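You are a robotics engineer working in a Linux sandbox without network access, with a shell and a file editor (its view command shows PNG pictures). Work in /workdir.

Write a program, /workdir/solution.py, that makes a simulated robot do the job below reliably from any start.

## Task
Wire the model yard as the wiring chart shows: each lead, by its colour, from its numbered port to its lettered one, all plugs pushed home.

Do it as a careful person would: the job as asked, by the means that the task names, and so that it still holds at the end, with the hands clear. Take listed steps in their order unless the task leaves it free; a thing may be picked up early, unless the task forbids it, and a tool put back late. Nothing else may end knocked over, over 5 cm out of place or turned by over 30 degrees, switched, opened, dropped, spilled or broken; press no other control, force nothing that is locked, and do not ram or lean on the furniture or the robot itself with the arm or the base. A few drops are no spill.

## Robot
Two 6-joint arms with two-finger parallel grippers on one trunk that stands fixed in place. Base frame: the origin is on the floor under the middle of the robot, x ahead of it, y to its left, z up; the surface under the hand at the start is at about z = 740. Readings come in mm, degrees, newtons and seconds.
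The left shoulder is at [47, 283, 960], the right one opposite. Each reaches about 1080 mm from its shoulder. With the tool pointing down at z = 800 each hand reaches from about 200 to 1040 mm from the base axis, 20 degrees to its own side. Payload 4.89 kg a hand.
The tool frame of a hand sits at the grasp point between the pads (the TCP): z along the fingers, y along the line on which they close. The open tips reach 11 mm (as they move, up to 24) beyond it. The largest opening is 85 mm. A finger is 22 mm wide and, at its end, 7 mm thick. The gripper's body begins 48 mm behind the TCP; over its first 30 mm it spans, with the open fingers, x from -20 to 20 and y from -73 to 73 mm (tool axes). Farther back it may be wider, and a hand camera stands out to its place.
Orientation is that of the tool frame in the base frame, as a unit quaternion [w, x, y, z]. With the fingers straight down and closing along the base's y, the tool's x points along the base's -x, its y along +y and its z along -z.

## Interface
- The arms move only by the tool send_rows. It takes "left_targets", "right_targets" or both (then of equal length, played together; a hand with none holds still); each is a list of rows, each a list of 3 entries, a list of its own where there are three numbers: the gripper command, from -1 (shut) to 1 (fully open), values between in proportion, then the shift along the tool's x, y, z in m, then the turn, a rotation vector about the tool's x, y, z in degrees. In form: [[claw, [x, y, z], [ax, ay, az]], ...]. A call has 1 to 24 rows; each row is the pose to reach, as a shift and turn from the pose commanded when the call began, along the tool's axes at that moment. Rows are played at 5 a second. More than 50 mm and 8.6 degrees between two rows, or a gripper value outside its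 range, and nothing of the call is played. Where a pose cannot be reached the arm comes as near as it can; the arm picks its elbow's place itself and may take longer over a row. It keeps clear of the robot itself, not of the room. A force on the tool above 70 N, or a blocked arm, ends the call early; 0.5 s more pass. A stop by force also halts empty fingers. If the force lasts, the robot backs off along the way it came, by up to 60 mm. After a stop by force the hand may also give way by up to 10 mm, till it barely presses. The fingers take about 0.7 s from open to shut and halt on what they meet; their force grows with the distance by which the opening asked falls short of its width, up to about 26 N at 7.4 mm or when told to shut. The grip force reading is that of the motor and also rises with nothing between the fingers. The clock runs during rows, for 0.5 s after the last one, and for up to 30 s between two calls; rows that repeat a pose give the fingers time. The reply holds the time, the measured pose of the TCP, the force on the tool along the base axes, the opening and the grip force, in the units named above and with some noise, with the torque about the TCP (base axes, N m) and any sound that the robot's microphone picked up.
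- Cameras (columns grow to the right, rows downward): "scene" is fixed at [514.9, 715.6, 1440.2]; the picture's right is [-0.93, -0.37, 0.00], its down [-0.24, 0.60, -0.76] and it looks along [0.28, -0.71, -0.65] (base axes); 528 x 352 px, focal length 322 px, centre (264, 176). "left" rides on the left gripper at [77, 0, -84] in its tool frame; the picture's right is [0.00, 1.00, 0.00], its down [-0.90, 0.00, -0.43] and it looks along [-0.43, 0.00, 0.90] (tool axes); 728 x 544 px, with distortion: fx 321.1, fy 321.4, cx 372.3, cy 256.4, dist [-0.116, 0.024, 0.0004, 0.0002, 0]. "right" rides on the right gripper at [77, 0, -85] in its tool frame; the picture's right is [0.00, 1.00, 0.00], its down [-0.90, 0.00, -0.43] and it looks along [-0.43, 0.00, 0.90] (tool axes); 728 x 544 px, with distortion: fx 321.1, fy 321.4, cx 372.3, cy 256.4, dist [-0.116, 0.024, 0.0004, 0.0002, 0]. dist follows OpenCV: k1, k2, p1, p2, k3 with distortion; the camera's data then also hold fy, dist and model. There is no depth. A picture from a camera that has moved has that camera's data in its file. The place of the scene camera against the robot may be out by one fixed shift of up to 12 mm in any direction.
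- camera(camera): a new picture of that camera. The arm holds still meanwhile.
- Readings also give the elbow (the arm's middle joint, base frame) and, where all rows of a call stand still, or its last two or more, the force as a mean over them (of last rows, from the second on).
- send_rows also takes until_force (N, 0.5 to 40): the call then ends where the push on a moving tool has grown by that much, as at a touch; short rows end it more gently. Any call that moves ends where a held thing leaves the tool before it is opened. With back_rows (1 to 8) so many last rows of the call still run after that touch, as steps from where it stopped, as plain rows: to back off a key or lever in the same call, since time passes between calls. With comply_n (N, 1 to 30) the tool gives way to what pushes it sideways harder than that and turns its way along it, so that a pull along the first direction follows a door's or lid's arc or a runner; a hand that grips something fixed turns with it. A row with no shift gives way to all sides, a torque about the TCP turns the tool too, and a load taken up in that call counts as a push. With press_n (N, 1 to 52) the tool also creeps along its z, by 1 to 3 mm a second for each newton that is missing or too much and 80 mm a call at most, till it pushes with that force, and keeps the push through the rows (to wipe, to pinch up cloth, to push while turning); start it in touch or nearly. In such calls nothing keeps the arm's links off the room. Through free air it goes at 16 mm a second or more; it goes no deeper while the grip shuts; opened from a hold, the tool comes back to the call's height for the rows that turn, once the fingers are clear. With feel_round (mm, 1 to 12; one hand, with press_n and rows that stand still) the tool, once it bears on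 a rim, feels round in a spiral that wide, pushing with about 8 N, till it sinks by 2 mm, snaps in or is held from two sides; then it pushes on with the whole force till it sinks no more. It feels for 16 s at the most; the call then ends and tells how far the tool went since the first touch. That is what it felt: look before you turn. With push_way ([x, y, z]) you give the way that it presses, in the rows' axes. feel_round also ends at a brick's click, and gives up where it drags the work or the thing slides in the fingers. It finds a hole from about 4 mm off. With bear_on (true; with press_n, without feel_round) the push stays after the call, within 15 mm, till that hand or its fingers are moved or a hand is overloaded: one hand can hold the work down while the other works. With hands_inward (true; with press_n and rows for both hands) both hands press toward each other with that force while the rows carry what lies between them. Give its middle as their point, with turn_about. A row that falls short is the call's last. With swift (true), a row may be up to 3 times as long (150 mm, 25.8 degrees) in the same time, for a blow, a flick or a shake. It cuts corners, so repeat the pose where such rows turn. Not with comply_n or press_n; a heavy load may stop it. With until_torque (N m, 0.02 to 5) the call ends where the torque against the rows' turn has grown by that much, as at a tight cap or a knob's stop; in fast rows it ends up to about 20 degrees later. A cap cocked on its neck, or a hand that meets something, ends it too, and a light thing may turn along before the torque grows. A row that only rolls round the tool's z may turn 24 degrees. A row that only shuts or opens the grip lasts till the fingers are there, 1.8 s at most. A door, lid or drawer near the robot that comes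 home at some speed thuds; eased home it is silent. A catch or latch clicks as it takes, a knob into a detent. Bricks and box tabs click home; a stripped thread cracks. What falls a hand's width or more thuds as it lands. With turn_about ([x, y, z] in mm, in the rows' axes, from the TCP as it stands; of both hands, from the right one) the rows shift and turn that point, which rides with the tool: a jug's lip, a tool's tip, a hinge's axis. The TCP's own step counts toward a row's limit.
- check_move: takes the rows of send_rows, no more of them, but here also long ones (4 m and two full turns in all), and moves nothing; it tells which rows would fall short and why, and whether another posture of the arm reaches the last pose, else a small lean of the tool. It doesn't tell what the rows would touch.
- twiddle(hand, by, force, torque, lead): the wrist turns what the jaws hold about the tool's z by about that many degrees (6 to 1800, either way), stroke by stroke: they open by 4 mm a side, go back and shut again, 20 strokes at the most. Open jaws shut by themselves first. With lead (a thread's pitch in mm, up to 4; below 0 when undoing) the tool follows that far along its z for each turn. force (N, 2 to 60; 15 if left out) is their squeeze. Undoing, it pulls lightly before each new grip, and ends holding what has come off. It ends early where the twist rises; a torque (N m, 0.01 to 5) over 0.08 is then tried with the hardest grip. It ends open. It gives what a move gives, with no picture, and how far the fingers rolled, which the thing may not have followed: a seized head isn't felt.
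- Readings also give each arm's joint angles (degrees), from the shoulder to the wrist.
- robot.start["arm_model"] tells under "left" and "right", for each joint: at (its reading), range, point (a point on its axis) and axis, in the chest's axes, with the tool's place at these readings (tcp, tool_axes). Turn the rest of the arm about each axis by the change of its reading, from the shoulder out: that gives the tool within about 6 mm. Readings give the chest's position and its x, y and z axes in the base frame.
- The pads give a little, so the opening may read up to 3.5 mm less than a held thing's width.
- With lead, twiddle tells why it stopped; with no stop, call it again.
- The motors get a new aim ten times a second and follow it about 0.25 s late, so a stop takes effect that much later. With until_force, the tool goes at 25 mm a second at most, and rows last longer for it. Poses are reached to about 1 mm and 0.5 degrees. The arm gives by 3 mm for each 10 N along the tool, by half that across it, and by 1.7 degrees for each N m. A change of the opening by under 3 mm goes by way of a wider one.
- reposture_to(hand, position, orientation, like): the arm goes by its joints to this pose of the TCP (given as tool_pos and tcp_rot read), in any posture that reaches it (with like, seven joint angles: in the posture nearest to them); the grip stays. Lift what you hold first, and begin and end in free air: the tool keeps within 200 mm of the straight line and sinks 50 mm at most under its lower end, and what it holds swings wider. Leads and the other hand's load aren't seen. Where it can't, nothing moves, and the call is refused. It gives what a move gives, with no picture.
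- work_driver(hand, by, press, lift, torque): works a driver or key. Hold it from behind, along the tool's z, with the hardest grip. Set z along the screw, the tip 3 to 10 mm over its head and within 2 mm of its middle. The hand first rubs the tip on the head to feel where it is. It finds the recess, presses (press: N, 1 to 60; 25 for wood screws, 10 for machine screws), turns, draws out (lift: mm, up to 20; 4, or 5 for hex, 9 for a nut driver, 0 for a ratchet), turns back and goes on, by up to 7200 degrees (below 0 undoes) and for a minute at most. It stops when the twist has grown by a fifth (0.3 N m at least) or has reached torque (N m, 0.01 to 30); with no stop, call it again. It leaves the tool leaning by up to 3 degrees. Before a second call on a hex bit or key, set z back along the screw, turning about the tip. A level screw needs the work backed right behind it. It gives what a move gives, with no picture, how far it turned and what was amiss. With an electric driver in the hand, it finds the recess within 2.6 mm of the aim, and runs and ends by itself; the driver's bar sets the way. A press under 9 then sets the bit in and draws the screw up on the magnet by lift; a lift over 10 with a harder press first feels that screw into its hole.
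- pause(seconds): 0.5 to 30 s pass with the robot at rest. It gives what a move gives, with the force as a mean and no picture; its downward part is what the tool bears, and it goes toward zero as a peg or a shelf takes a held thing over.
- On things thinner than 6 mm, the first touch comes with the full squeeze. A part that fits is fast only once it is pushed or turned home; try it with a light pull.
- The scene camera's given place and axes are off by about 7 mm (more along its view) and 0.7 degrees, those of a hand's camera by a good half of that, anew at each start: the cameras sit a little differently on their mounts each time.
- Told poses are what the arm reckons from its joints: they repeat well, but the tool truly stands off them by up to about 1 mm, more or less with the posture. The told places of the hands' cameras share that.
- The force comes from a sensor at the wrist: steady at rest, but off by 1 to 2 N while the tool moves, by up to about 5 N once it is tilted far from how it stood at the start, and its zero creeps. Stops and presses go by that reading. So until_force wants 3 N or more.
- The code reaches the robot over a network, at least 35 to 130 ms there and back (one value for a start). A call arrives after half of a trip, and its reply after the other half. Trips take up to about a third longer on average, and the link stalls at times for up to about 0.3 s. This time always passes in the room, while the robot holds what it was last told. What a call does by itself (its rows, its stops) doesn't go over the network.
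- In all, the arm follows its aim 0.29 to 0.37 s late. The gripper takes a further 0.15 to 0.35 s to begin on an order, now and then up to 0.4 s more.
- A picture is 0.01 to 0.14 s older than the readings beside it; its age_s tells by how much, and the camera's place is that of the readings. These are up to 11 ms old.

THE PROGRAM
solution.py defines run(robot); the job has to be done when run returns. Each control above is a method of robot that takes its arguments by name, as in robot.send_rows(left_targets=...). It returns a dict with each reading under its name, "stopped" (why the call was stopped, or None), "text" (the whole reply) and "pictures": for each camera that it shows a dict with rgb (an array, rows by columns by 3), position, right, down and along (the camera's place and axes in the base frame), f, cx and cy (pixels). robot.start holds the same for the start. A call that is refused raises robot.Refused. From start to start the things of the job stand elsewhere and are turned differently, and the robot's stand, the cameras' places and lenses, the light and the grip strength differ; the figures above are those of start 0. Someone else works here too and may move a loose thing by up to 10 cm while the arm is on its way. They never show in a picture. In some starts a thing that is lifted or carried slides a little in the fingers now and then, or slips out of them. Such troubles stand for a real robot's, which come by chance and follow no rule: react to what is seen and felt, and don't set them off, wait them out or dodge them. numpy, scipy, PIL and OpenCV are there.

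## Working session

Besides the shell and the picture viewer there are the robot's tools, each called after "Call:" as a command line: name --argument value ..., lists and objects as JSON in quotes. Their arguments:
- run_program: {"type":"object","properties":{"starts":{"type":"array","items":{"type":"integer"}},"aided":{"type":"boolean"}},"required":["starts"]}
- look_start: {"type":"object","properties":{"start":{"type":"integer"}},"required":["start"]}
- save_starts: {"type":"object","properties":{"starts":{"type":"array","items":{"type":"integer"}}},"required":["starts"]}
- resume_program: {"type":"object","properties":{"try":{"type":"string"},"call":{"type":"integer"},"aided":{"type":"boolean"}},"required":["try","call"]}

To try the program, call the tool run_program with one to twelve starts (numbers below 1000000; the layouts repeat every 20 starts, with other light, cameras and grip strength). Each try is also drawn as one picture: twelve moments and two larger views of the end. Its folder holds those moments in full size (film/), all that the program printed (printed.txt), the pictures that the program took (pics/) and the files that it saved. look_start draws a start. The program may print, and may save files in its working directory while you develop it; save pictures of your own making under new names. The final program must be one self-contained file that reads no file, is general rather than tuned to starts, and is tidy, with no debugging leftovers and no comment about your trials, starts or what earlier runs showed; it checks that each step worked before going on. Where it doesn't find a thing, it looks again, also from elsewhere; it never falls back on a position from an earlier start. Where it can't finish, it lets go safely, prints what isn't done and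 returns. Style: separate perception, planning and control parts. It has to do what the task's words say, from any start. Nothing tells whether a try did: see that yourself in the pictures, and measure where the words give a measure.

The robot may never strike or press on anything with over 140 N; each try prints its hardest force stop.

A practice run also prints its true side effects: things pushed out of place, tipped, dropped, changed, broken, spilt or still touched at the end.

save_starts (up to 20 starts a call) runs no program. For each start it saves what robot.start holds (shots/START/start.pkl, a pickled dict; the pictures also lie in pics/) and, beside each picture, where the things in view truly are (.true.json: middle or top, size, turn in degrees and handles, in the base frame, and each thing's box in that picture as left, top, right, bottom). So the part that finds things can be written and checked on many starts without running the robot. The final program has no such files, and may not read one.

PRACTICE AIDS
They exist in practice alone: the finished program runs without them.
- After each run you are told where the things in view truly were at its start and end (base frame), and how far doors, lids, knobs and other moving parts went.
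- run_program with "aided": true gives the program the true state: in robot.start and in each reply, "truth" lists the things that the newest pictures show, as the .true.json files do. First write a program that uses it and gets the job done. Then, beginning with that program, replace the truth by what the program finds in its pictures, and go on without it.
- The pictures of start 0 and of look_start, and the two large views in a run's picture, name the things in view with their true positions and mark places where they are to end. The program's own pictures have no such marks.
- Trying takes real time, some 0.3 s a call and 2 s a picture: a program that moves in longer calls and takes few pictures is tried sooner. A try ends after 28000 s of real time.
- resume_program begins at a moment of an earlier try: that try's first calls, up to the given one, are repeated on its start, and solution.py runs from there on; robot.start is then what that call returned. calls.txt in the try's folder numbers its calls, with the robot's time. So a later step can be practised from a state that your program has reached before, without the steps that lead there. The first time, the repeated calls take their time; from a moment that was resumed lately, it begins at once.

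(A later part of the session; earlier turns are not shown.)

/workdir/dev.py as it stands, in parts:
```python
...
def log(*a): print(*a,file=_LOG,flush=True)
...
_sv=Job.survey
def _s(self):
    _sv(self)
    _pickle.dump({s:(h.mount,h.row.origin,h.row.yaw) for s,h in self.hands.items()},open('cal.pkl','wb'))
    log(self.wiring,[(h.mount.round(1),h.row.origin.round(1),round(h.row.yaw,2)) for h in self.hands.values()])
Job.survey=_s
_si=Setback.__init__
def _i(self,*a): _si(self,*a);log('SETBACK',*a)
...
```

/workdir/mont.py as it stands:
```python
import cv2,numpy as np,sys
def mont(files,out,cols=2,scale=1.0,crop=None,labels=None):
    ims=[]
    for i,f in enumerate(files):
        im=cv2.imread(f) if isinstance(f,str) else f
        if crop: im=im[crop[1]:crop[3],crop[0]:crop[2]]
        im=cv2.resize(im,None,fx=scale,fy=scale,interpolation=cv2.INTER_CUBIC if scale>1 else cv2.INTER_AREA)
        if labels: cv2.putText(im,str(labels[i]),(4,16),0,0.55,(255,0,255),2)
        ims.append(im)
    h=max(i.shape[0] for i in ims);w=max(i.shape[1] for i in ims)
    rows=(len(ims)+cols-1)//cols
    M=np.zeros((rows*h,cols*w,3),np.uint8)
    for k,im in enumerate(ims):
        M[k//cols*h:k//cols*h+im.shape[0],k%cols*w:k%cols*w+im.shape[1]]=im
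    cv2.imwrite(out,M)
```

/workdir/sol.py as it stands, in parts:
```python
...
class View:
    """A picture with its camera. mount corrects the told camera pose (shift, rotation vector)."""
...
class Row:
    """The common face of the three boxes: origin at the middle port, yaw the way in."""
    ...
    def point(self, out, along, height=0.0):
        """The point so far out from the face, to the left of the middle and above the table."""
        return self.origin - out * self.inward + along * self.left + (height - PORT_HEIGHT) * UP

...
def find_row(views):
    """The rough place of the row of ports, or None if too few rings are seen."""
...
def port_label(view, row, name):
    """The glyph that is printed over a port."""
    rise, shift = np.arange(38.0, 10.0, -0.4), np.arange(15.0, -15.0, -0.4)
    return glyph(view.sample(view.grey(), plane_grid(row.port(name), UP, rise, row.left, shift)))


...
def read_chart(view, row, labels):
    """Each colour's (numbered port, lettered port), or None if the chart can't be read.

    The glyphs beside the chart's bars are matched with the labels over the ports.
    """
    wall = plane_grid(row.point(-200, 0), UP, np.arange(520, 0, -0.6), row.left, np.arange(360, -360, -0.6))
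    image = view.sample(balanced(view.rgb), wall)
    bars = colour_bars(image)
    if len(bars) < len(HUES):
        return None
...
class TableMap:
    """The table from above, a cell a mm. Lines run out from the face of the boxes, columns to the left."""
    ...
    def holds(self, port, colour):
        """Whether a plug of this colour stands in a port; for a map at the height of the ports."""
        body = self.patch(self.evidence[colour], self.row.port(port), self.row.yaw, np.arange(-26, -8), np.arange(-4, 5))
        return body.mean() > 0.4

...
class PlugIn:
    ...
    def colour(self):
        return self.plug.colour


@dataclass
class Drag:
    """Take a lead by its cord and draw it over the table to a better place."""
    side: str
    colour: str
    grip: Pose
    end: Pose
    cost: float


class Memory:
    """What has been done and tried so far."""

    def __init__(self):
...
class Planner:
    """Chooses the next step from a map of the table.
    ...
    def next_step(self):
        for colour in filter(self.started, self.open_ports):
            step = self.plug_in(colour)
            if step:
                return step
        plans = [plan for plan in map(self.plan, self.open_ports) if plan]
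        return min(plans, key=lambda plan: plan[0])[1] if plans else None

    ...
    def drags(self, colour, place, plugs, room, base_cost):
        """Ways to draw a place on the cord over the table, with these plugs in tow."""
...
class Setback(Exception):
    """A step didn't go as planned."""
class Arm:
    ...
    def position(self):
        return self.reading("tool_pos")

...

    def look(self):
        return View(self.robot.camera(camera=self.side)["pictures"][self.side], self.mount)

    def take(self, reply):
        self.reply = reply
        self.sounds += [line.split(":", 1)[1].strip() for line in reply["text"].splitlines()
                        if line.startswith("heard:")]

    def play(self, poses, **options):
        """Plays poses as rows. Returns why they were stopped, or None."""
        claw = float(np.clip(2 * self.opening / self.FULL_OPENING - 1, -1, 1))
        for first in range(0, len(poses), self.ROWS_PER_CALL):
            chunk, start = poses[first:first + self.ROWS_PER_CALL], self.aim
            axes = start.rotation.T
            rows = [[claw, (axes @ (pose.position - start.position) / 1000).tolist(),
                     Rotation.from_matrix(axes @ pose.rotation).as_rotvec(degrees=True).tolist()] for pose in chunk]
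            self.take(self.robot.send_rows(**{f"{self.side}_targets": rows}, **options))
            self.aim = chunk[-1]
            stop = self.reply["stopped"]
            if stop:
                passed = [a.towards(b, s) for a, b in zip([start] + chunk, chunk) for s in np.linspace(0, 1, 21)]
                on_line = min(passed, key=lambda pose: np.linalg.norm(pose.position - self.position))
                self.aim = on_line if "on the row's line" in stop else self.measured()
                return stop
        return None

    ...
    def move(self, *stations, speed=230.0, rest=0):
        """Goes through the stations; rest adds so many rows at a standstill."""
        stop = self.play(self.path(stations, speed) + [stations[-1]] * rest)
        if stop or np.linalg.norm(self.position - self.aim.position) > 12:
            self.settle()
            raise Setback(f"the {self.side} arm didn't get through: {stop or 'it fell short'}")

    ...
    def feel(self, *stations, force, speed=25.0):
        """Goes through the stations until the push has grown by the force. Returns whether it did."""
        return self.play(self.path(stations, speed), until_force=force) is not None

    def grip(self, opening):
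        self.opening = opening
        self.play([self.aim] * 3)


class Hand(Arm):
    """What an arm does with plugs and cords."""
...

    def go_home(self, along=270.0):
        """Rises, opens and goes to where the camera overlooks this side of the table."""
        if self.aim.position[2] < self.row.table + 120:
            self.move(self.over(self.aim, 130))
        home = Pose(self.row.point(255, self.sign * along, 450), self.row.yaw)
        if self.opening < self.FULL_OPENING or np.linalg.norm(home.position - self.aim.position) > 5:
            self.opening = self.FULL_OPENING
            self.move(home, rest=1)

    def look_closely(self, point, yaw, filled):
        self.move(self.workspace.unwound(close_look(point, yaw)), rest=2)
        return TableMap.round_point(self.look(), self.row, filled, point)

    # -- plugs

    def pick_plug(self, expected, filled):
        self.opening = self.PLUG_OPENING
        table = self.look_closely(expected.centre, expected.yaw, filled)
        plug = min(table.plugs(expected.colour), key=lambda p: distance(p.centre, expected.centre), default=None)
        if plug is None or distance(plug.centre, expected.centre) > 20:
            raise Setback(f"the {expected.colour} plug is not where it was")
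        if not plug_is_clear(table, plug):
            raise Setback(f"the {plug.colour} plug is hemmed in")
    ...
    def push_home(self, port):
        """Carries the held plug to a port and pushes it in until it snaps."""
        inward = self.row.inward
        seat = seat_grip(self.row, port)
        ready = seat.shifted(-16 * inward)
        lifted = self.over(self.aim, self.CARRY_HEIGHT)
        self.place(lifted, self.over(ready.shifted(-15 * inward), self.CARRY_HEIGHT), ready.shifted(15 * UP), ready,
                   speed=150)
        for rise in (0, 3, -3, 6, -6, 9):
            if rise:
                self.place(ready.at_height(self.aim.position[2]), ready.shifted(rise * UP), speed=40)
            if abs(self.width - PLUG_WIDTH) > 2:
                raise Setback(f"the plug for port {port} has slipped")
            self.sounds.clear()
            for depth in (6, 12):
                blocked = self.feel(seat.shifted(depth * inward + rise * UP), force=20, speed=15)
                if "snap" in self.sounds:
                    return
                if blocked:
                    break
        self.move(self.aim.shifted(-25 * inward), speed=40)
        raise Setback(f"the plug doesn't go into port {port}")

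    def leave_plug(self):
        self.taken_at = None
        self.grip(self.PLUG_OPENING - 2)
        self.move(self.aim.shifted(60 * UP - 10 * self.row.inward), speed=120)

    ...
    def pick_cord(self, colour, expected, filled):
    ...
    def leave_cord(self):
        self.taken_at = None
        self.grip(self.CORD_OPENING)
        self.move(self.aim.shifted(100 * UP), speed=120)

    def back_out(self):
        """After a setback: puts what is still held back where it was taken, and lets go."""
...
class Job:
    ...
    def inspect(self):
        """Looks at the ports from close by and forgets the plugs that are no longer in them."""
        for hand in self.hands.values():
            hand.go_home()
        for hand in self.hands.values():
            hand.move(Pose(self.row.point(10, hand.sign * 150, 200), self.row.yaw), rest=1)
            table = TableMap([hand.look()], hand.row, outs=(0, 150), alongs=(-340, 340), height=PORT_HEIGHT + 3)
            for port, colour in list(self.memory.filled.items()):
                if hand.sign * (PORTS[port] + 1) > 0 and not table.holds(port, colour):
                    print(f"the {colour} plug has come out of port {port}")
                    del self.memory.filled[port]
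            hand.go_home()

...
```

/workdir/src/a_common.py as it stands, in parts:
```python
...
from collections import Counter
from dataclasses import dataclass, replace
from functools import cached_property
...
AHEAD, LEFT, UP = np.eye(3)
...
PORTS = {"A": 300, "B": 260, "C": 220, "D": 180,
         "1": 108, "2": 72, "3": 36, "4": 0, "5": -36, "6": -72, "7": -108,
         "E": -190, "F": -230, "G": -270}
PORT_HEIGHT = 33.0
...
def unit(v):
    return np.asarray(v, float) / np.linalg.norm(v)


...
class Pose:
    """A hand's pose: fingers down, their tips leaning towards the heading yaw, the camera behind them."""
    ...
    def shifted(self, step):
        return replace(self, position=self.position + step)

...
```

```bash
cd /workdir && cat > src/p_job.py <<'E'
# ======================================================================================
# The job
# ======================================================================================

# Views of the ports that calibrate the left hand's camera; the right hand takes their mirror images.
# Each is (place along the row, distance, yaw, lean, roll). The last one faces the labels.
CALIBRATION_VIEWS = ((130, 300, 0, 15, 0), (130, 250, -40, 28, 0), (160, 230, 0, 30, 20),
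                     (150, 250, 35, 28, 0), (100, 230, 0, 30, -20), (60, 250, 0, 42, 0))
CAMERA_PLACE, CAMERA_SIGHT = np.array([77.0, 0.0, -84.0]), unit([-0.35, 0.0, 0.94])

# How far a viewpoint is moved (ahead, to the hand's own side, up) each time that a look has to be repeated.
SIDESTEPS = np.array([(0, 0, 0), (30, -45, 10), (-35, 45, 25), (-20, -20, 45)], float)


class Job:
    MOST_STEPS = 60

    def __init__(self, robot):
        self.hands = {side: Hand(robot, side) for side in ("left", "right")}
        self.row = None
        self.wiring = None
        self.memory = Memory()

    # -- looking

    def survey(self, sidestep):
        """Finds the ports, calibrates both cameras on them and reads the chart."""
        for hand in self.hands.values():
            hand.move(Pose(np.array([500.0, hand.sign * 240, 1000]) + hand.mirrored(sidestep), 0, 15), rest=1)
        self.row = find_row([hand.look() for hand in self.hands.values()])
        if self.row is None:
            raise Setback("the ports can't be found")
        left, right = self.hands.values()
        left.row = right.row = self.row
        right.go_home(400)
        labels = self.calibrate_camera(left, sidestep)
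        left.go_home(400)
        labels.update(self.calibrate_camera(right, sidestep))
        self.row = Row((left.row.origin + right.row.origin) / 2, (left.row.yaw + right.row.yaw) / 2)
        right.move(Pose(self.row.point(130, -30, 280) + right.mirrored(sidestep), self.row.yaw, 80), rest=1)
        self.wiring = read_chart(right.look(), right.row, labels)
        right.go_home()
        if self.wiring is None:
            raise Setback("the chart can't be read")

    def calibrate_camera(self, hand, sidestep):
        """Returns the labels of the ports on the hand's own side."""
        pictures = []
        for along, reach, yaw, lean, roll in CALIBRATION_VIEWS:
            pose = Pose(self.row.point(0, hand.sign * along, 30) + hand.mirrored(sidestep) / 2,
                        self.row.yaw + hand.sign * yaw, lean, hand.sign * roll)
            hand.move(pose.shifted(-pose.rotation @ (CAMERA_PLACE + reach * CAMERA_SIGHT)), rest=2)
            pictures.append(hand.look().picture)
        mount, row, misfit = calibrate(pictures, self.row)
        if misfit > 0.9:
            raise Setback(f"the {hand.side} camera doesn't see the ports well")
        hand.mount, hand.row = mount, row
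        return {name: port_label(View(pictures[-1], mount), row, name)
                for name, along in PORTS.items() if hand.sign * along >= 0}

    def overview(self, sidestep):
        self.withdraw(sidestep)
        return TableMap([hand.look() for hand in self.hands.values()], self.row, self.memory.filled)

    def inspect(self):
        """Looks at the ports from close by and forgets the plugs that are no longer in them."""
        self.withdraw()
        for hand in self.hands.values():
            doubtful = {port: colour for port, colour in self.memory.filled.items() if hand.sign * (PORTS[port] + 1) > 0}
            for sidestep in SIDESTEPS[:3]:
                if doubtful:
                    table = hand.look_at_ports(sidestep)
                    doubtful = {port: colour for port, colour in doubtful.items() if not table.holds(port, colour)}
            for port, colour in doubtful.items():
                print(f"the {colour} plug has come out of port {port}")
                del self.memory.filled[port]
            hand.sounds.clear()
            hand.go_home()

    # -- working

    def withdraw(self, sidestep=SIDESTEPS[0]):
        for hand in sorted(self.hands.values(), key=lambda hand: hand.aim.position[2]):
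            hand.go_home(sidestep=sidestep)

    def make_room(self, side, *points):
        other = self.hands["right" if side == "left" else "left"]
        farthest = max(other.sign * self.row.along(point) for point in points)
        if farthest > -50:
            other.go_home(min(farthest + 340, 480 if other.side == "right" else 620))

    def plug_in(self, hand, step):
        self.make_room(step.side, step.place, self.row.port(step.port))
        hand.pick_plug(step.plug, self.memory.filled)
        hand.push_home(step.port)
        self.memory.filled[step.port] = step.colour
        self.memory.drags[step.colour] = 0
        hand.leave_plug()

    def drag(self, hand, step):
        self.make_room(step.side, step.place, step.end.position)
        hand.pick_cord(step.colour, step.grip, self.memory.filled)
        self.memory.drags[step.colour] += 1
        hand.drag(step.end, tethered=step.colour in self.memory.filled.values())
        hand.leave_cord()

    def carry_out(self, step):
        hand = self.hands[step.side]
        try:
            (self.plug_in if isinstance(step, PlugIn) else self.drag)(hand, step)
        except Setback as setback:
            print(setback)
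            self.memory.failures.append((step.colour, step.place))
            hand.back_out()

    def undone(self):
        return [f"{colour} in port {port}" for colour, ports in self.wiring.items()
                for port in ports if port not in self.memory.filled]

    def wire(self):
        """Works step by step, choosing each from a fresh look, until an inspection finds every plug home."""
        workspaces = {side: hand.workspace for side, hand in self.hands.items()}
        misses = 0
        for _ in range(self.MOST_STEPS):
            with reported():
                if not self.undone() or any("pop" in hand.sounds for hand in self.hands.values()):
                    self.inspect()
                if not self.undone() or misses == 2 * len(SIDESTEPS):
                    return
                table = self.overview(SIDESTEPS[misses % len(SIDESTEPS)])
                step = Planner(table, self.wiring, workspaces, self.memory).next_step()
                if step:
                    misses = 0
                    self.carry_out(step)
                else:
                    misses += 1
                    self.memory.failures.clear()


@contextmanager
def reported():
    """Prints a setback and goes on."""
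    try:
        yield
    except Setback as setback:
        print(setback)


def run(robot):
    job = Job(robot)
    for sidestep in SIDESTEPS:
        if job.wiring is None:
            with reported():
                job.survey(sidestep)
    if job.wiring is None:
        print("not done: no lead is wired")
        return
    job.wire()
    with reported():
        job.withdraw()
    print("not done: " + ", ".join(job.undone()) if job.undone() else "all leads are wired")
E
python - <<'E'
p='src/a_common.py'; s=open(p).read()
s=s.replace("from dataclasses import","from contextlib import contextmanager\nfrom dataclasses import")
open(p,'w').write(s)
p='src/h_plan.py'; s=open(p).read()
s=s.replace('''        return self.plug.colour

''','''        return self.plug.colour

    @property
    def place(self):
        return self.plug.centre

''',1)
s=s.replace('''    end: Pose
    cost: float
''','''    end: Pose
    cost: float

    @property
    def place(self):
        return self.grip.position
''',1)
open(p,'w').write(s)
p='src/m_control.py'; s=open(p).read()
s=s.replace('''            self.take(self.robot.send_rows(**{f"{self.side}_targets": rows}, **options))
''','''            try:
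                self.take(self.robot.send_rows(**{f"{self.side}_targets": rows}, **options))
            except self.robot.Refused as refusal:
                raise Setback(f"a move of the {self.side} arm was refused: {refusal}") from refusal
''')
s=s.replace('''    def look(self):''','''    def mirrored(self, step):
        """A step of the left arm as this arm takes it."""
        return step * (1, self.sign, 1)

    def look(self):''')
open(p,'w').write(s)
p='src/n_skills.py'; s=open(p).read()
s=s.replace("def go_home(self, along=270.0):","def go_home(self, along=270.0, sidestep=np.zeros(3)):")
s=s.replace("self.row.point(255, self.sign * along, 450), self.row.yaw)","self.row.point(255, self.sign * along, 450) + self.mirrored(sidestep), self.row.yaw)")
s=s.replace('''    # -- plugs
''','''    def look_at_ports(self, sidestep):
        self.move(Pose(self.row.point(10, self.sign * 150, 200) + self.mirrored(sidestep), self.row.yaw), rest=2)
        return TableMap([self.look()], self.row, outs=(0, 150), alongs=(-340, 340), height=PORT_HEIGHT + 3)

    # -- plugs
''')
s=s.replace('''            self.sounds.clear()
            for depth in (6, 12):
                blocked = self.feel(seat.shifted(depth * inward + rise * UP), force=20, speed=15)
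                if "snap" in self.sounds:''','''            snaps = self.sounds.count("snap")
            for depth in (6, 12):
                blocked = self.feel(seat.shifted(depth * inward + rise * UP), force=20, speed=15)
                if self.sounds.count("snap") > snaps:''')
open(p,'w').write(s)
s=open('dev.py').read()
s=s.replace('''def _s(self):
    _sv(self)''','''def _s(self,*a):
    _sv(self,*a)''')
s=s.replace('''_si=Setback''','''_cal=calibrate
def calibrate(*a):
    r=_cal(*a);log('misfit',round(r[2],2));return r
_si=Setback''')
open('dev.py','w').write(s)
E
sh build.sh && python -c "import solution" && rm -f log.txt; python -m pyflakes sol.py 2>&1 | head
```

```text
python3.13: No module named pyflakes
```

Call:
run_program --starts '[60,61,62,65,77,79]'

```text
start 60: the program ran to its end; ended at 722 s after 406 calls; force stops 0; side effects: none; picture: runs/007_start60/film.png
truly, at the start (base frame, mm): red lead middle [543.0, -116.0, 743.0]; red plug middle [662.0, -69.0, 747.0], turned -81.0 degrees; red plug middle [671.0, -123.0, 747.0], turned -81.0 degrees; blue lead middle [563.0, 377.0, 743.0]; blue plug middle [691.0, 380.0, 747.0], turned -101.0 degrees; blue plug middle [681.0, 327.0, 747.0], turned -101.0 degrees; yellow lead middle [587.0, -269.0, 744.0]; yellow plug middle [709.0, -310.0, 747.0], turned -121.0 degrees; yellow plug middle [681.0, -356.0, 747.0], turned -121.0 degrees; green lead middle [622.0, 173.0, 743.0]; green plug middle [747.0, 147.0, 747.0], turned -114.0 degrees; green plug middle [725.0, 97.0, 747.0], turned -114.0 degrees; white lead middle [576.0, -280.0, 744.0]; white plug middle [679.0, -200.0, 747.0], turned -69.0 degrees; white plug middle [699.0, -253.0, 747.0], turned -67.0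 degrees; purple lead middle [626.0, 282.0, 743.0]
truly, at the end (base frame, mm): red lead middle [656.0, 187.0, 755.0]; red plug middle [776.0, 260.0, 774.0], turned -90.0 degrees; red plug middle [776.0, 108.0, 774.0], turned -90.0 degrees; blue lead middle [664.0, 184.0, 758.0]; blue plug middle [776.0, 300.0, 774.0], turned -90.0 degrees; blue plug middle [776.0, 72.0, 774.0], turned -90.0 degrees; yellow lead middle [658.0, 103.0, 758.0]; yellow plug middle [776.0, 180.0, 774.0], turned -90.0 degrees; yellow plug middle [776.0, 36.0, 774.0], turned -90.0 degrees; green lead middle [663.0, 109.0, 754.0]; green plug middle [776.0, 220.0, 774.0], turned -89.0 degrees; green plug middle [776.0, 0.0, 774.0], turned -90.0 degrees; white lead middle [660.0, -122.0, 755.0]; white plug middle [776.0, -37.0, 774.0], turned -88.0 degrees; white plug middle [776.0, -229.0, 774.0], turned -93.0 degrees; purple lead middle [653.0, -130.0, 758.0]
all leads are wired

start 61: the program ran to its end; ended at 1491 s after 838 calls; force stops 0; side effects: none; picture: runs/007_start61/film.png
truly, at the start (base frame, mm): red lead middle [513.0, -148.0, 743.0]; red plug middle [620.0, -78.0, 747.0], turned -69.0 degrees; red plug middle [639.0, -128.0, 747.0], turned -72.0 degrees; blue lead middle [470.0, 246.0, 743.0]; blue plug middle [596.0, 270.0, 747.0], turned -91.0 degrees; blue plug middle [595.0, 216.0, 747.0], turned -91.0 degrees; yellow lead middle [543.0, -308.0, 743.0]; yellow plug middle [667.0, -276.0, 747.0], turned -87.0 degrees; yellow plug middle [670.0, -330.0, 747.0], turned -87.0 degrees; green lead middle [477.0, -7.0, 743.0]; green plug middle [590.0, 55.0, 747.0], turned -74.0 degrees; green plug middle [605.0, 3.0, 747.0], turned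 -74.0 degrees; white lead middle [482.0, -206.0, 744.0]; white plug middle [598.0, -177.0, 747.0], turned -90.0 degrees; white plug middle [616.0, -227.0, 747.0], turned -90.0 degrees; purple lead middle [569.0, 245.0, 747.0]
truly, at the end (base frame, mm): red lead middle [623.0, 79.0, 760.0]; red plug middle [534.0, -130.0, 748.0], turned -48.0 degrees; red plug middle [726.0, 260.0, 774.0], turned 91.0 degrees; blue lead middle [615.0, 185.0, 755.0]; blue plug middle [726.0, 300.0, 774.0], turned -90.0 degrees; blue plug middle [726.0, 72.0, 774.0], turned -90.0 degrees; yellow lead middle [608.0, 94.0, 756.0]; yellow plug middle [726.0, 180.0, 774.0], turned -90.0 degrees; yellow plug middle [726.0, 36.0, 774.0], turned -90.0 degrees; green lead middle [614.0, 108.0, 753.0]; green plug middle [726.0, 220.0, 774.0], turned -90.0 degrees; green plug middle [726.0, 0.0, 774.0], turned -90.0 degrees; white lead middle [613.0, -117.0, 752.0]; white plug middle [726.0, -36.0, 774.0], turned -90.0 degrees; white plug middle [726.0, -230.0, 774.0], turned -91.0 degrees; purple lead middle [621.0, -89.0, 759.0]
the fingers closed to 1.2 mm on the purple cord
the fingers closed to 1.2 mm on the purple cord
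the fingers closed to 1.2 mm on the purple cord
the fingers closed to 1.5 mm on the purple cord
the fingers closed to 1.5 mm on the purple cord
the fingers closed to 1.2 mm on the purple cord
the fingers closed to 1.5 mm on the purple cord
the fingers closed to 1.5 mm on the purple cord
the fingers closed to 1.2 mm on the purple cord
the fingers closed to 1.5 mm on the purple cord
the fingers closed to 1.5 mm on the purple cord
the fingers closed to 1.2 mm on the purple cord
the red plug has come out of port B
the red plug has come out of port 1
the fingers closed to 1.5 mm on the red cord
the fingers closed to 1.5 mm on the red cord
the red cord can't be taken where it was
the red cord can't be taken where it was
the fingers closed to 1.2 mm on the red cord
the fingers closed to 1.5 mm on the red cord
the red cord can't be taken where it was
the red cord can't be taken where it was
the fingers closed to 1.5 mm on the red cord
the fingers closed to 1.5 mm on the red cord
the red cord can't be taken where it was
the fingers closed to 1.2 mm on the red cord
the red cord can't be taken where it was
the fingers closed to 1.5 mm on the red cord
the fingers closed to 1.5 mm on the red cord
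not done: red in port 1

start 62: the program ran to its end; ended at 800 s after 427 calls; force stops 0; side effects: none; picture: runs/007_start62/film.png
truly, at the start (base frame, mm): red lead middle [670.0, -159.0, 744.0]; red plug middle [798.0, -170.0, 747.0], turned -106.0 degrees; red plug middle [782.0, -222.0, 747.0], turned -108.0 degrees; blue lead middle [655.0, 170.0, 743.0]; blue plug middle [760.0, 243.0, 747.0], turned -67.0 degrees; blue plug middle [781.0, 194.0, 747.0], turned -67.0 degrees; yellow lead middle [761.0, -417.0, 743.0]; yellow plug middle [886.0, -446.0, 747.0], turned -116.0 degrees; yellow plug middle [863.0, -495.0, 747.0], turned -116.0 degrees; green lead middle [666.0, 62.0, 743.0]; green plug middle [792.0, 46.0, 747.0], turned -120.0 degrees; green plug middle [776.0, -7.0, 747.0], turned -110.0 degrees; white lead middle [728.0, -260.0, 743.0]; white plug middle [858.0, -236.0, 747.0], turned -104.0 degrees; white plug middle [845.0, -289.0, 747.0], turned -104.0 degrees; purple lead middle [743.0, 80.0, 743.0]
truly, at the end (base frame, mm): red lead middle [756.0, 86.0, 756.0]; red plug middle [876.0, 160.0, 774.0], turned -90.0 degrees; red plug middle [876.0, 8.0, 774.0], turned -90.0 degrees; blue lead middle [765.0, 87.0, 754.0]; blue plug middle [876.0, 200.0, 774.0], turned -90.0 degrees; blue plug middle [876.0, -28.0, 774.0], turned -90.0 degrees; yellow lead middle [755.0, 12.0, 758.0]; yellow plug middle [876.0, 80.0, 774.0], turned -90.0 degrees; yellow plug middle [876.0, -64.0, 774.0], turned -90.0 degrees; green lead middle [763.0, 5.0, 755.0]; green plug middle [876.0, 120.0, 774.0], turned -88.0 degrees; green plug middle [876.0, -99.0, 774.0], turned -90.0 degrees; white lead middle [761.0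, -243.0, 756.0]; white plug middle [876.0, -136.0, 774.0], turned -90.0 degrees; white plug middle [876.0, -330.0, 774.0], turned -90.0 degrees; purple lead middle [755.0, -241.0, 757.0]
the purple plug is hemmed in
the purple plug is hemmed in
all leads are wired

start 65: the program ran to its end; ended at 1627 s after 882 calls; force stops 0; side effects: none; picture: runs/007_start65/film.png
truly, at the start (base frame, mm): red lead middle [672.0, -67.0, 743.0]; red plug middle [795.0, -72.0, 747.0], turned -100.0 degrees; red plug middle [791.0, -125.0, 747.0], turned -110.0 degrees; blue lead middle [680.0, 415.0, 748.0]; blue plug middle [805.0, 396.0, 747.0], turned -114.0 degrees; blue plug middle [784.0, 347.0, 747.0], turned -114.0 degrees; yellow lead middle [549.0, -308.0, 743.0]; yellow plug middle [673.0, -278.0, 747.0], turned -88.0 degrees; yellow plug middle [675.0, -332.0, 747.0], turned -88.0 degrees; green lead middle [607.0, 54.0, 743.0]; green plug middle [720.0, 119.0, 747.0], turned -70.0 degrees; green plug middle [731.0, 72.0, 747.0], turned -70.0 degrees; white lead middle [646.0, -156.0, 743.0]; white plug middle [766.0, -202.0, 747.0], turned -123.0 degrees; white plug middle [736.0, -247.0, 747.0], turned -123.0 degrees; purple lead middle [657.0, 267.0, 743.0]
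truly, at the end (base frame, mm): red lead middle [735.0, 178.0, 775.0]; red plug middle [826.0, 260.0, 774.0], turned 90.0 degrees; red plug middle [826.0, 108.0, 774.0], turned -90.0 degrees; blue lead middle [715.0, 184.0, 756.0]; blue plug middle [826.0, 300.0, 774.0], turned -90.0 degrees; blue plug middle [826.0, 72.0, 774.0], turned -90.0 degrees; yellow lead middle [706.0, 104.0, 753.0]; yellow plug middle [826.0, 180.0, 773.0], turned -90.0 degrees; yellow plug middle [826.0, 36.0, 774.0], turned -90.0 degrees; green lead middle [759.0, 103.0, 764.0]; green plug middle [826.0, 219.0, 774.0], turned -87.0 degrees; green plug middle [826.0, 0.0, 774.0], turned -89.0 degrees; white lead middle [711.0, -125.0, 755.0]; white plug middle [825.0, -36.0, 774.0], turned -90.0 degrees; white plug middle [826.0, -230.0, 774.0], turned -90.0 degrees; purple lead middle [719.0, -81.0, 759.0]
the fingers closed to 0.0 mm on the purple cord
the red cord can't be taken where it was
the red cord can't be taken where it was
the orange plug has come out of port 7
the red plug has come out of port 1
the red plug has come out of port B
the orange plug has come out of port G
the plug doesn't go into port G
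the red cord can't be taken where it was
the red cord can't be taken where it was
the red cord can't be taken where it was
the red cord can't be taken where it was
the red cord can't be taken where it was
the red cord can't be taken where it was
the red cord can't be taken where it was
the red cord can't be taken where it was
all leads are wired

start 77: the program ran to its end; ended at 713 s after 391 calls; force stops 0; side effects: none; picture: runs/007_start77/film.png
truly, at the start (base frame, mm): red lead middle [526.0, -115.0, 743.0]; red plug middle [630.0, -57.0, 747.0], turned -87.0 degrees; red plug middle [661.0, -105.0, 747.0], turned -72.0 degrees; blue lead middle [610.0, 268.0, 745.0]; blue plug middle [710.0, 346.0, 747.0], turned -67.0 degrees; blue plug middle [736.0, 298.0, 747.0], turned -59.0 degrees; yellow lead middle [665.0, -395.0, 743.0]; yellow plug middle [774.0, -327.0, 747.0], turned -70.0 degrees; yellow plug middle [793.0, -378.0, 747.0], turned -70.0 degrees; green lead middle [539.0, 41.0, 744.0]; green plug middle [665.0, 63.0, 747.0], turned -92.0 degrees; green plug middle [664.0, 9.0, 747.0], turned -95.0 degrees; white lead middle [537.0, -170.0, 744.0]; white plug middle [664.0, -193.0, 747.0], turned -108.0 degrees; white plug middle [644.0, -242.0, 747.0], turned -115.0 degrees; purple lead middle [603.0, 254.0, 743.0]
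truly, at the end (base frame, mm): red lead middle [656.0, 176.0, 755.0]; red plug middle [776.0, 260.0, 774.0], turned -90.0 degrees; red plug middle [776.0, 108.0, 774.0], turned -90.0 degrees; blue lead middle [665.0, 188.0, 754.0]; blue plug middle [776.0, 300.0, 774.0], turned -90.0 degrees; blue plug middle [776.0, 72.0, 774.0], turned -91.0 degrees; yellow lead middle [655.0, 106.0, 757.0]; yellow plug middle [776.0, 180.0, 774.0], turned -90.0 degrees; yellow plug middle [776.0, 36.0, 774.0], turned -90.0 degrees; green lead middle [663.0, 109.0, 756.0]; green plug middle [776.0, 220.0, 774.0], turned -90.0 degrees; green plug middle [776.0, 0.0, 774.0], turned -90.0 degrees; white lead middle [660.0, -133.0, 755.0]; white plug middle [776.0, -36.0, 774.0], turned -90.0 degrees; white plug middle [776.0, -230.0, 774.0], turned -90.0 degrees; purple lead middle [654.0, -130.0, 756.0]
the orange cord can't be taken where it was
not done: orange in port G

start 79: the program ran to its end; ended at 857 s after 461 calls; force stops 0; side effects: none; picture: runs/007_start79/film.png
truly, at the start (base frame, mm): red lead middle [507.0, -53.0, 745.0]; red plug middle [636.0, -42.0, 747.0], turned -95.0 degrees; red plug middle [628.0, -95.0, 747.0], turned -97.0 degrees; blue lead middle [459.0, 424.0, 743.0]; blue plug middle [580.0, 383.0, 747.0], turned -121.0 degrees; blue plug middle [553.0, 336.0, 747.0], turned -121.0 degrees; yellow lead middle [554.0, -339.0, 743.0]; yellow plug middle [674.0, -293.0, 747.0], turned -81.0 degrees; yellow plug middle [683.0, -346.0, 747.0], turned -81.0 degrees; green lead middle [534.0, 129.0, 743.0]; green plug middle [653.0, 178.0, 747.0], turned -80.0 degrees; green plug middle [663.0, 125.0, 747.0], turned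 -80.0 degrees; white lead middle [579.0, -95.0, 743.0]; white plug middle [706.0, -109.0, 747.0], turned -108.0 degrees; white plug middle [689.0, -160.0, 747.0], turned -108.0 degrees; purple lead middle [481.0, 206.0, 743.0]
truly, at the end (base frame, mm): red lead middle [607.0, 236.0, 757.0]; red plug middle [726.0, 310.0, 774.0], turned -90.0 degrees; red plug middle [726.0, 158.0, 774.0], turned -90.0 degrees; blue lead middle [615.0, 236.0, 755.0]; blue plug middle [726.0, 350.0, 774.0], turned -90.0 degrees; blue plug middle [726.0, 122.0, 774.0], turned -90.0 degrees; yellow lead middle [605.0, 152.0, 756.0]; yellow plug middle [726.0, 230.0, 774.0], turned -90.0 degrees; yellow plug middle [725.0, 86.0, 775.0], turned -90.0 degrees; green lead middle [613.0, 161.0, 756.0]; green plug middle [726.0, 270.0, 774.0], turned -90.0 degrees; green plug middle [726.0, 50.0, 774.0], turned -90.0 degrees; white lead middle [609.0, -88.0, 755.0]; white plug middle [726.0, 14.0, 774.0], turned -89.0 degrees; white plug middle [726.0, -180.0, 774.0], turned -89.0 degrees; purple lead middle [604.0, -80.0, 756.0]
the red cord can't be taken where it was
the fingers closed to 7.5 mm on the orange cord
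all leads are wired
```

```bash
cd /workdir && for k in 60 62 77 79; do echo == $k; grep -v '^   ' runs/007_start$k/log.txt | grep -v "^{" | cut -c1-110; done
```

```text
== 60
misfit 0.17
misfit 0.18
STEP 1 Drag right orange (315,-63) yaw 118 c 2.2 -> (440,-0) yaw 98
STEP 2 Drag right red (336,-133) yaw 97 c 2.1 -> (480,-180) yaw 102
STEP 3 PlugIn right white (108,-199) yaw 22 -> 5
STEP 4 PlugIn right white (64,-255) yaw 6 -> F
STEP 5 PlugIn right orange (232,-44) yaw 2 -> G
STEP 6 PlugIn right orange (223,13) yaw 62 -> 7
STEP 7 Drag left purple (256,304) yaw 266 c 3.4 -> (480,40) yaw 316
STEP 8 PlugIn left green (65,95) yaw -18 -> 4
STEP 9 PlugIn left green (59,147) yaw 12 -> C
STEP 10 PlugIn left red (253,-109) yaw 12 -> B
STEP 11 PlugIn left red (211,-34) yaw -92 -> 1
STEP 12 PlugIn right purple (297,139) yaw 40 -> E
STEP 13 PlugIn right purple (274,90) yaw 106 -> 6
STEP 14 Drag left blue (315,396) yaw 72 c 2.2 -> (460,300) yaw 96
STEP 15 Drag left blue (462,302) yaw 272 c 3.4 -> (480,240) yaw 287
STEP 16 PlugIn left blue (281,301) yaw 28 -> 2
STEP 17 PlugIn left blue (300,359) yaw 112 -> A
STEP 18 Drag right yellow (144,-274) yaw 292 c 6.1 -> (200,-280) yaw 292
STEP 19 Drag right yellow (182,-251) yaw 279 c 6.9 -> (400,-200) yaw 311
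STEP 20 Drag right yellow (240,-137) yaw 15 c 6.2 -> (360,-20) yaw 21
STEP 21 Drag right yellow (394,-53) yaw 51 c 5.3 -> (460,-0) yaw 51
STEP 22 PlugIn left yellow (250,-39) yaw -24 -> D
STEP 23 PlugIn left yellow (301,-98) yaw -88 -> 3
== 62
misfit 0.13
misfit 0.17
STEP 1 Drag right white (256,-160) yaw 263 c 2.0 -> (480,-260) yaw 280
STEP 2 Drag left red (308,-32) yaw 245 c 2.7 -> (480,140) yaw 227
STEP 3 PlugIn right orange (54,-14) yaw -4 -> G
STEP 4 PlugIn right orange (62,29) yaw 50 -> 7
STEP 5 PlugIn right white (275,-167) yaw 4 -> 5
STEP 6 PlugIn right white (263,-248) yaw -100 -> F
STEP 7 Drag left purple (226,218) yaw 276 c 3.8 -> (320,-200) yaw 361
STEP 8 PlugIn left blue (107,293) yaw 22 -> 2
STEP 9 PlugIn left blue (126,341) yaw 54 -> A
STEP 10 PlugIn left green (177,9) yaw 20 -> C
STEP 11 Drag left green (211,-3) yaw 289 c 3.9 -> (340,160) yaw 297
STEP 12 Drag left green (324,126) yaw 292 c 5.0 -> (260,180) yaw 236
STEP 13 PlugIn right green (292,118) yaw -114 -> 4
STEP 14 Drag left purple (357,157) yaw 263 c 4.3 -> (480,180) yaw 247
STEP 15 PlugIn left red (309,18) yaw -42 -> B
STEP 16 PlugIn left red (330,-4) yaw -106 -> 1
STEP 17 PlugIn right purple (262,128) yaw -2 -> E
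STEP 18 PlugIn right purple (230,135) yaw 96 -> 6
SETBACK the purple plug is hemmed in
STEP 19 PlugIn right purple (230,135) yaw 94 -> 6
SETBACK the purple plug is hemmed in
STEP 20 Drag right purple (223,65) yaw 96 c 3.5 -> (300,-80) yaw 67
STEP 21 PlugIn right purple (268,4) yaw 78 -> 6
STEP 22 Drag right yellow (213,-275) yaw 62 c 2.8 -> (440,40) yaw 39
STEP 23 PlugIn left yellow (283,-104) yaw -52 -> D
STEP 24 PlugIn right yellow (317,-115) yaw -122 -> 3
== 77
misfit 0.15
misfit 0.12
STEP 1 Drag left purple (276,278) yaw 261 c 2.9 -> (480,20) yaw 311
STEP 2 PlugIn left blue (187,241) yaw 28 -> 2
STEP 3 PlugIn left blue (186,297) yaw 52 -> A
STEP 4 Drag left purple (345,266) yaw 28 c 3.6 -> (440,340) yaw 33
STEP 5 PlugIn left red (159,-56) yaw 6 -> B
STEP 6 PlugIn left red (124,-91) yaw -66 -> 1
STEP 7 Drag right orange (253,42) yaw 297 c 3.5 -> (460,-160) yaw 338
SETBACK the orange cord can't be taken where it was
STEP 8 PlugIn right white (124,-192) yaw -16 -> 5
STEP 9 PlugIn right white (143,-240) yaw -42 -> F
STEP 10 PlugIn right purple (321,160) yaw -46 -> E
STEP 11 Drag right purple (211,96) yaw 102 c 3.9 -> (260,-240) yaw 81
STEP 12 PlugIn right purple (247,-141) yaw 80 -> 6
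STEP 13 Drag right orange (104,-19) yaw 346 c 6.1 -> (160,-20) yaw 346
STEP 14 Drag left orange (243,94) yaw 2 c 4.9 -> (480,260) yaw -2
STEP 15 PlugIn left green (128,68) yaw -30 -> C
STEP 16 PlugIn left green (127,11) yaw -36 -> 4
STEP 17 PlugIn right yellow (15,-328) yaw 18 -> D
STEP 18 Drag right yellow (117,-147) yaw 95 c 3.7 -> (260,80) yaw 120
STEP 19 PlugIn left yellow (210,-24) yaw -34 -> 3
STEP 20 PlugIn right orange (358,92) yaw -40 -> 7
STEP 21 None
STEP 22 None
STEP 23 None
STEP 24 None
STEP 25 None
STEP 26 None
STEP 27 None
STEP 28 None
== 79
misfit 0.16
misfit 0.12
STEP 1 Drag left green (297,65) yaw 284 c 2.1 -> (480,-40) yaw 297
STEP 2 Drag left purple (346,127) yaw 296 c 2.0 -> (480,120) yaw 289
STEP 3 PlugIn left blue (186,287) yaw -30 -> 2
STEP 4 PlugIn left blue (153,332) yaw 56 -> A
STEP 5 Drag right orange (286,-90) yaw 343 c 3.2 -> (400,-400) yaw 380
STEP 6 PlugIn left green (304,81) yaw 22 -> C
STEP 7 PlugIn left green (256,5) yaw -72 -> 4
STEP 8 PlugIn right yellow (66,-345) yaw 8 -> D
STEP 9 PlugIn right yellow (91,-231) yaw -80 -> 3
STEP 10 Drag right red (356,-316) yaw 143 c 4.0 -> (480,20) yaw 67
SETBACK the red cord can't be taken where it was
STEP 11 PlugIn right white (84,-154) yaw 26 -> 5
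STEP 12 PlugIn right white (60,-199) yaw 42 -> F
STEP 13 Drag left purple (426,179) yaw 258 c 4.4 -> (480,100) yaw 279
STEP 14 PlugIn right purple (285,120) yaw 24 -> E
STEP 15 PlugIn left purple (252,147) yaw 108 -> 6
STEP 16 Drag right red (206,-240) yaw 37 c 5.1 -> (260,-400) yaw 64
STEP 17 Drag right red (217,-240) yaw 25 c 5.6 -> (480,-200) yaw -5
STEP 18 PlugIn left red (435,-155) yaw 32 -> B
STEP 19 Drag left red (198,-30) yaw 257 c 3.6 -> (300,240) yaw 286
STEP 20 PlugIn left red (264,124) yaw -76 -> 1
STEP 21 Drag right orange (365,-170) yaw 7 c 6.0 -> (260,-260) yaw -31
STEP 22 Drag right orange (268,-263) yaw 345 c 5.9 -> (260,-380) yaw 300
STEP 23 PlugIn right orange (431,-171) yaw 150 -> 7
STEP 24 Drag right orange (280,-348) yaw 335 c 6.8 -> (320,-280) yaw 335
SETBACK the fingers closed to 7.5 mm on the orange cord
STEP 25 Drag right orange (267,-353) yaw 338 c 6.7 -> (300,-280) yaw 338
STEP 26 Drag right orange (270,-300) yaw 340 c 6.4 -> (260,-180) yaw 422
STEP 27 Drag right orange (248,-177) yaw 19 c 5.7 -> (260,-20) yaw 65
STEP 28 PlugIn right orange (298,-93) yaw -124 -> G
```

```bash
cd /workdir && cat > mm.py <<'E'
import sys,glob
from mont import mont
n=sys.argv[1]; a,b=int(sys.argv[2]),int(sys.argv[3]); sc=float(sys.argv[4]) if len(sys.argv)>4 else 0.45
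f=sorted(glob.glob(f'runs/{n}/map*.jpg'))[a-1:b]
mont(f,'v/a.png',max(1,int(1700/(1180*sc))),sc)
E
python mm.py 007_start60 1 21 0.47
```

```text
(no output)
```

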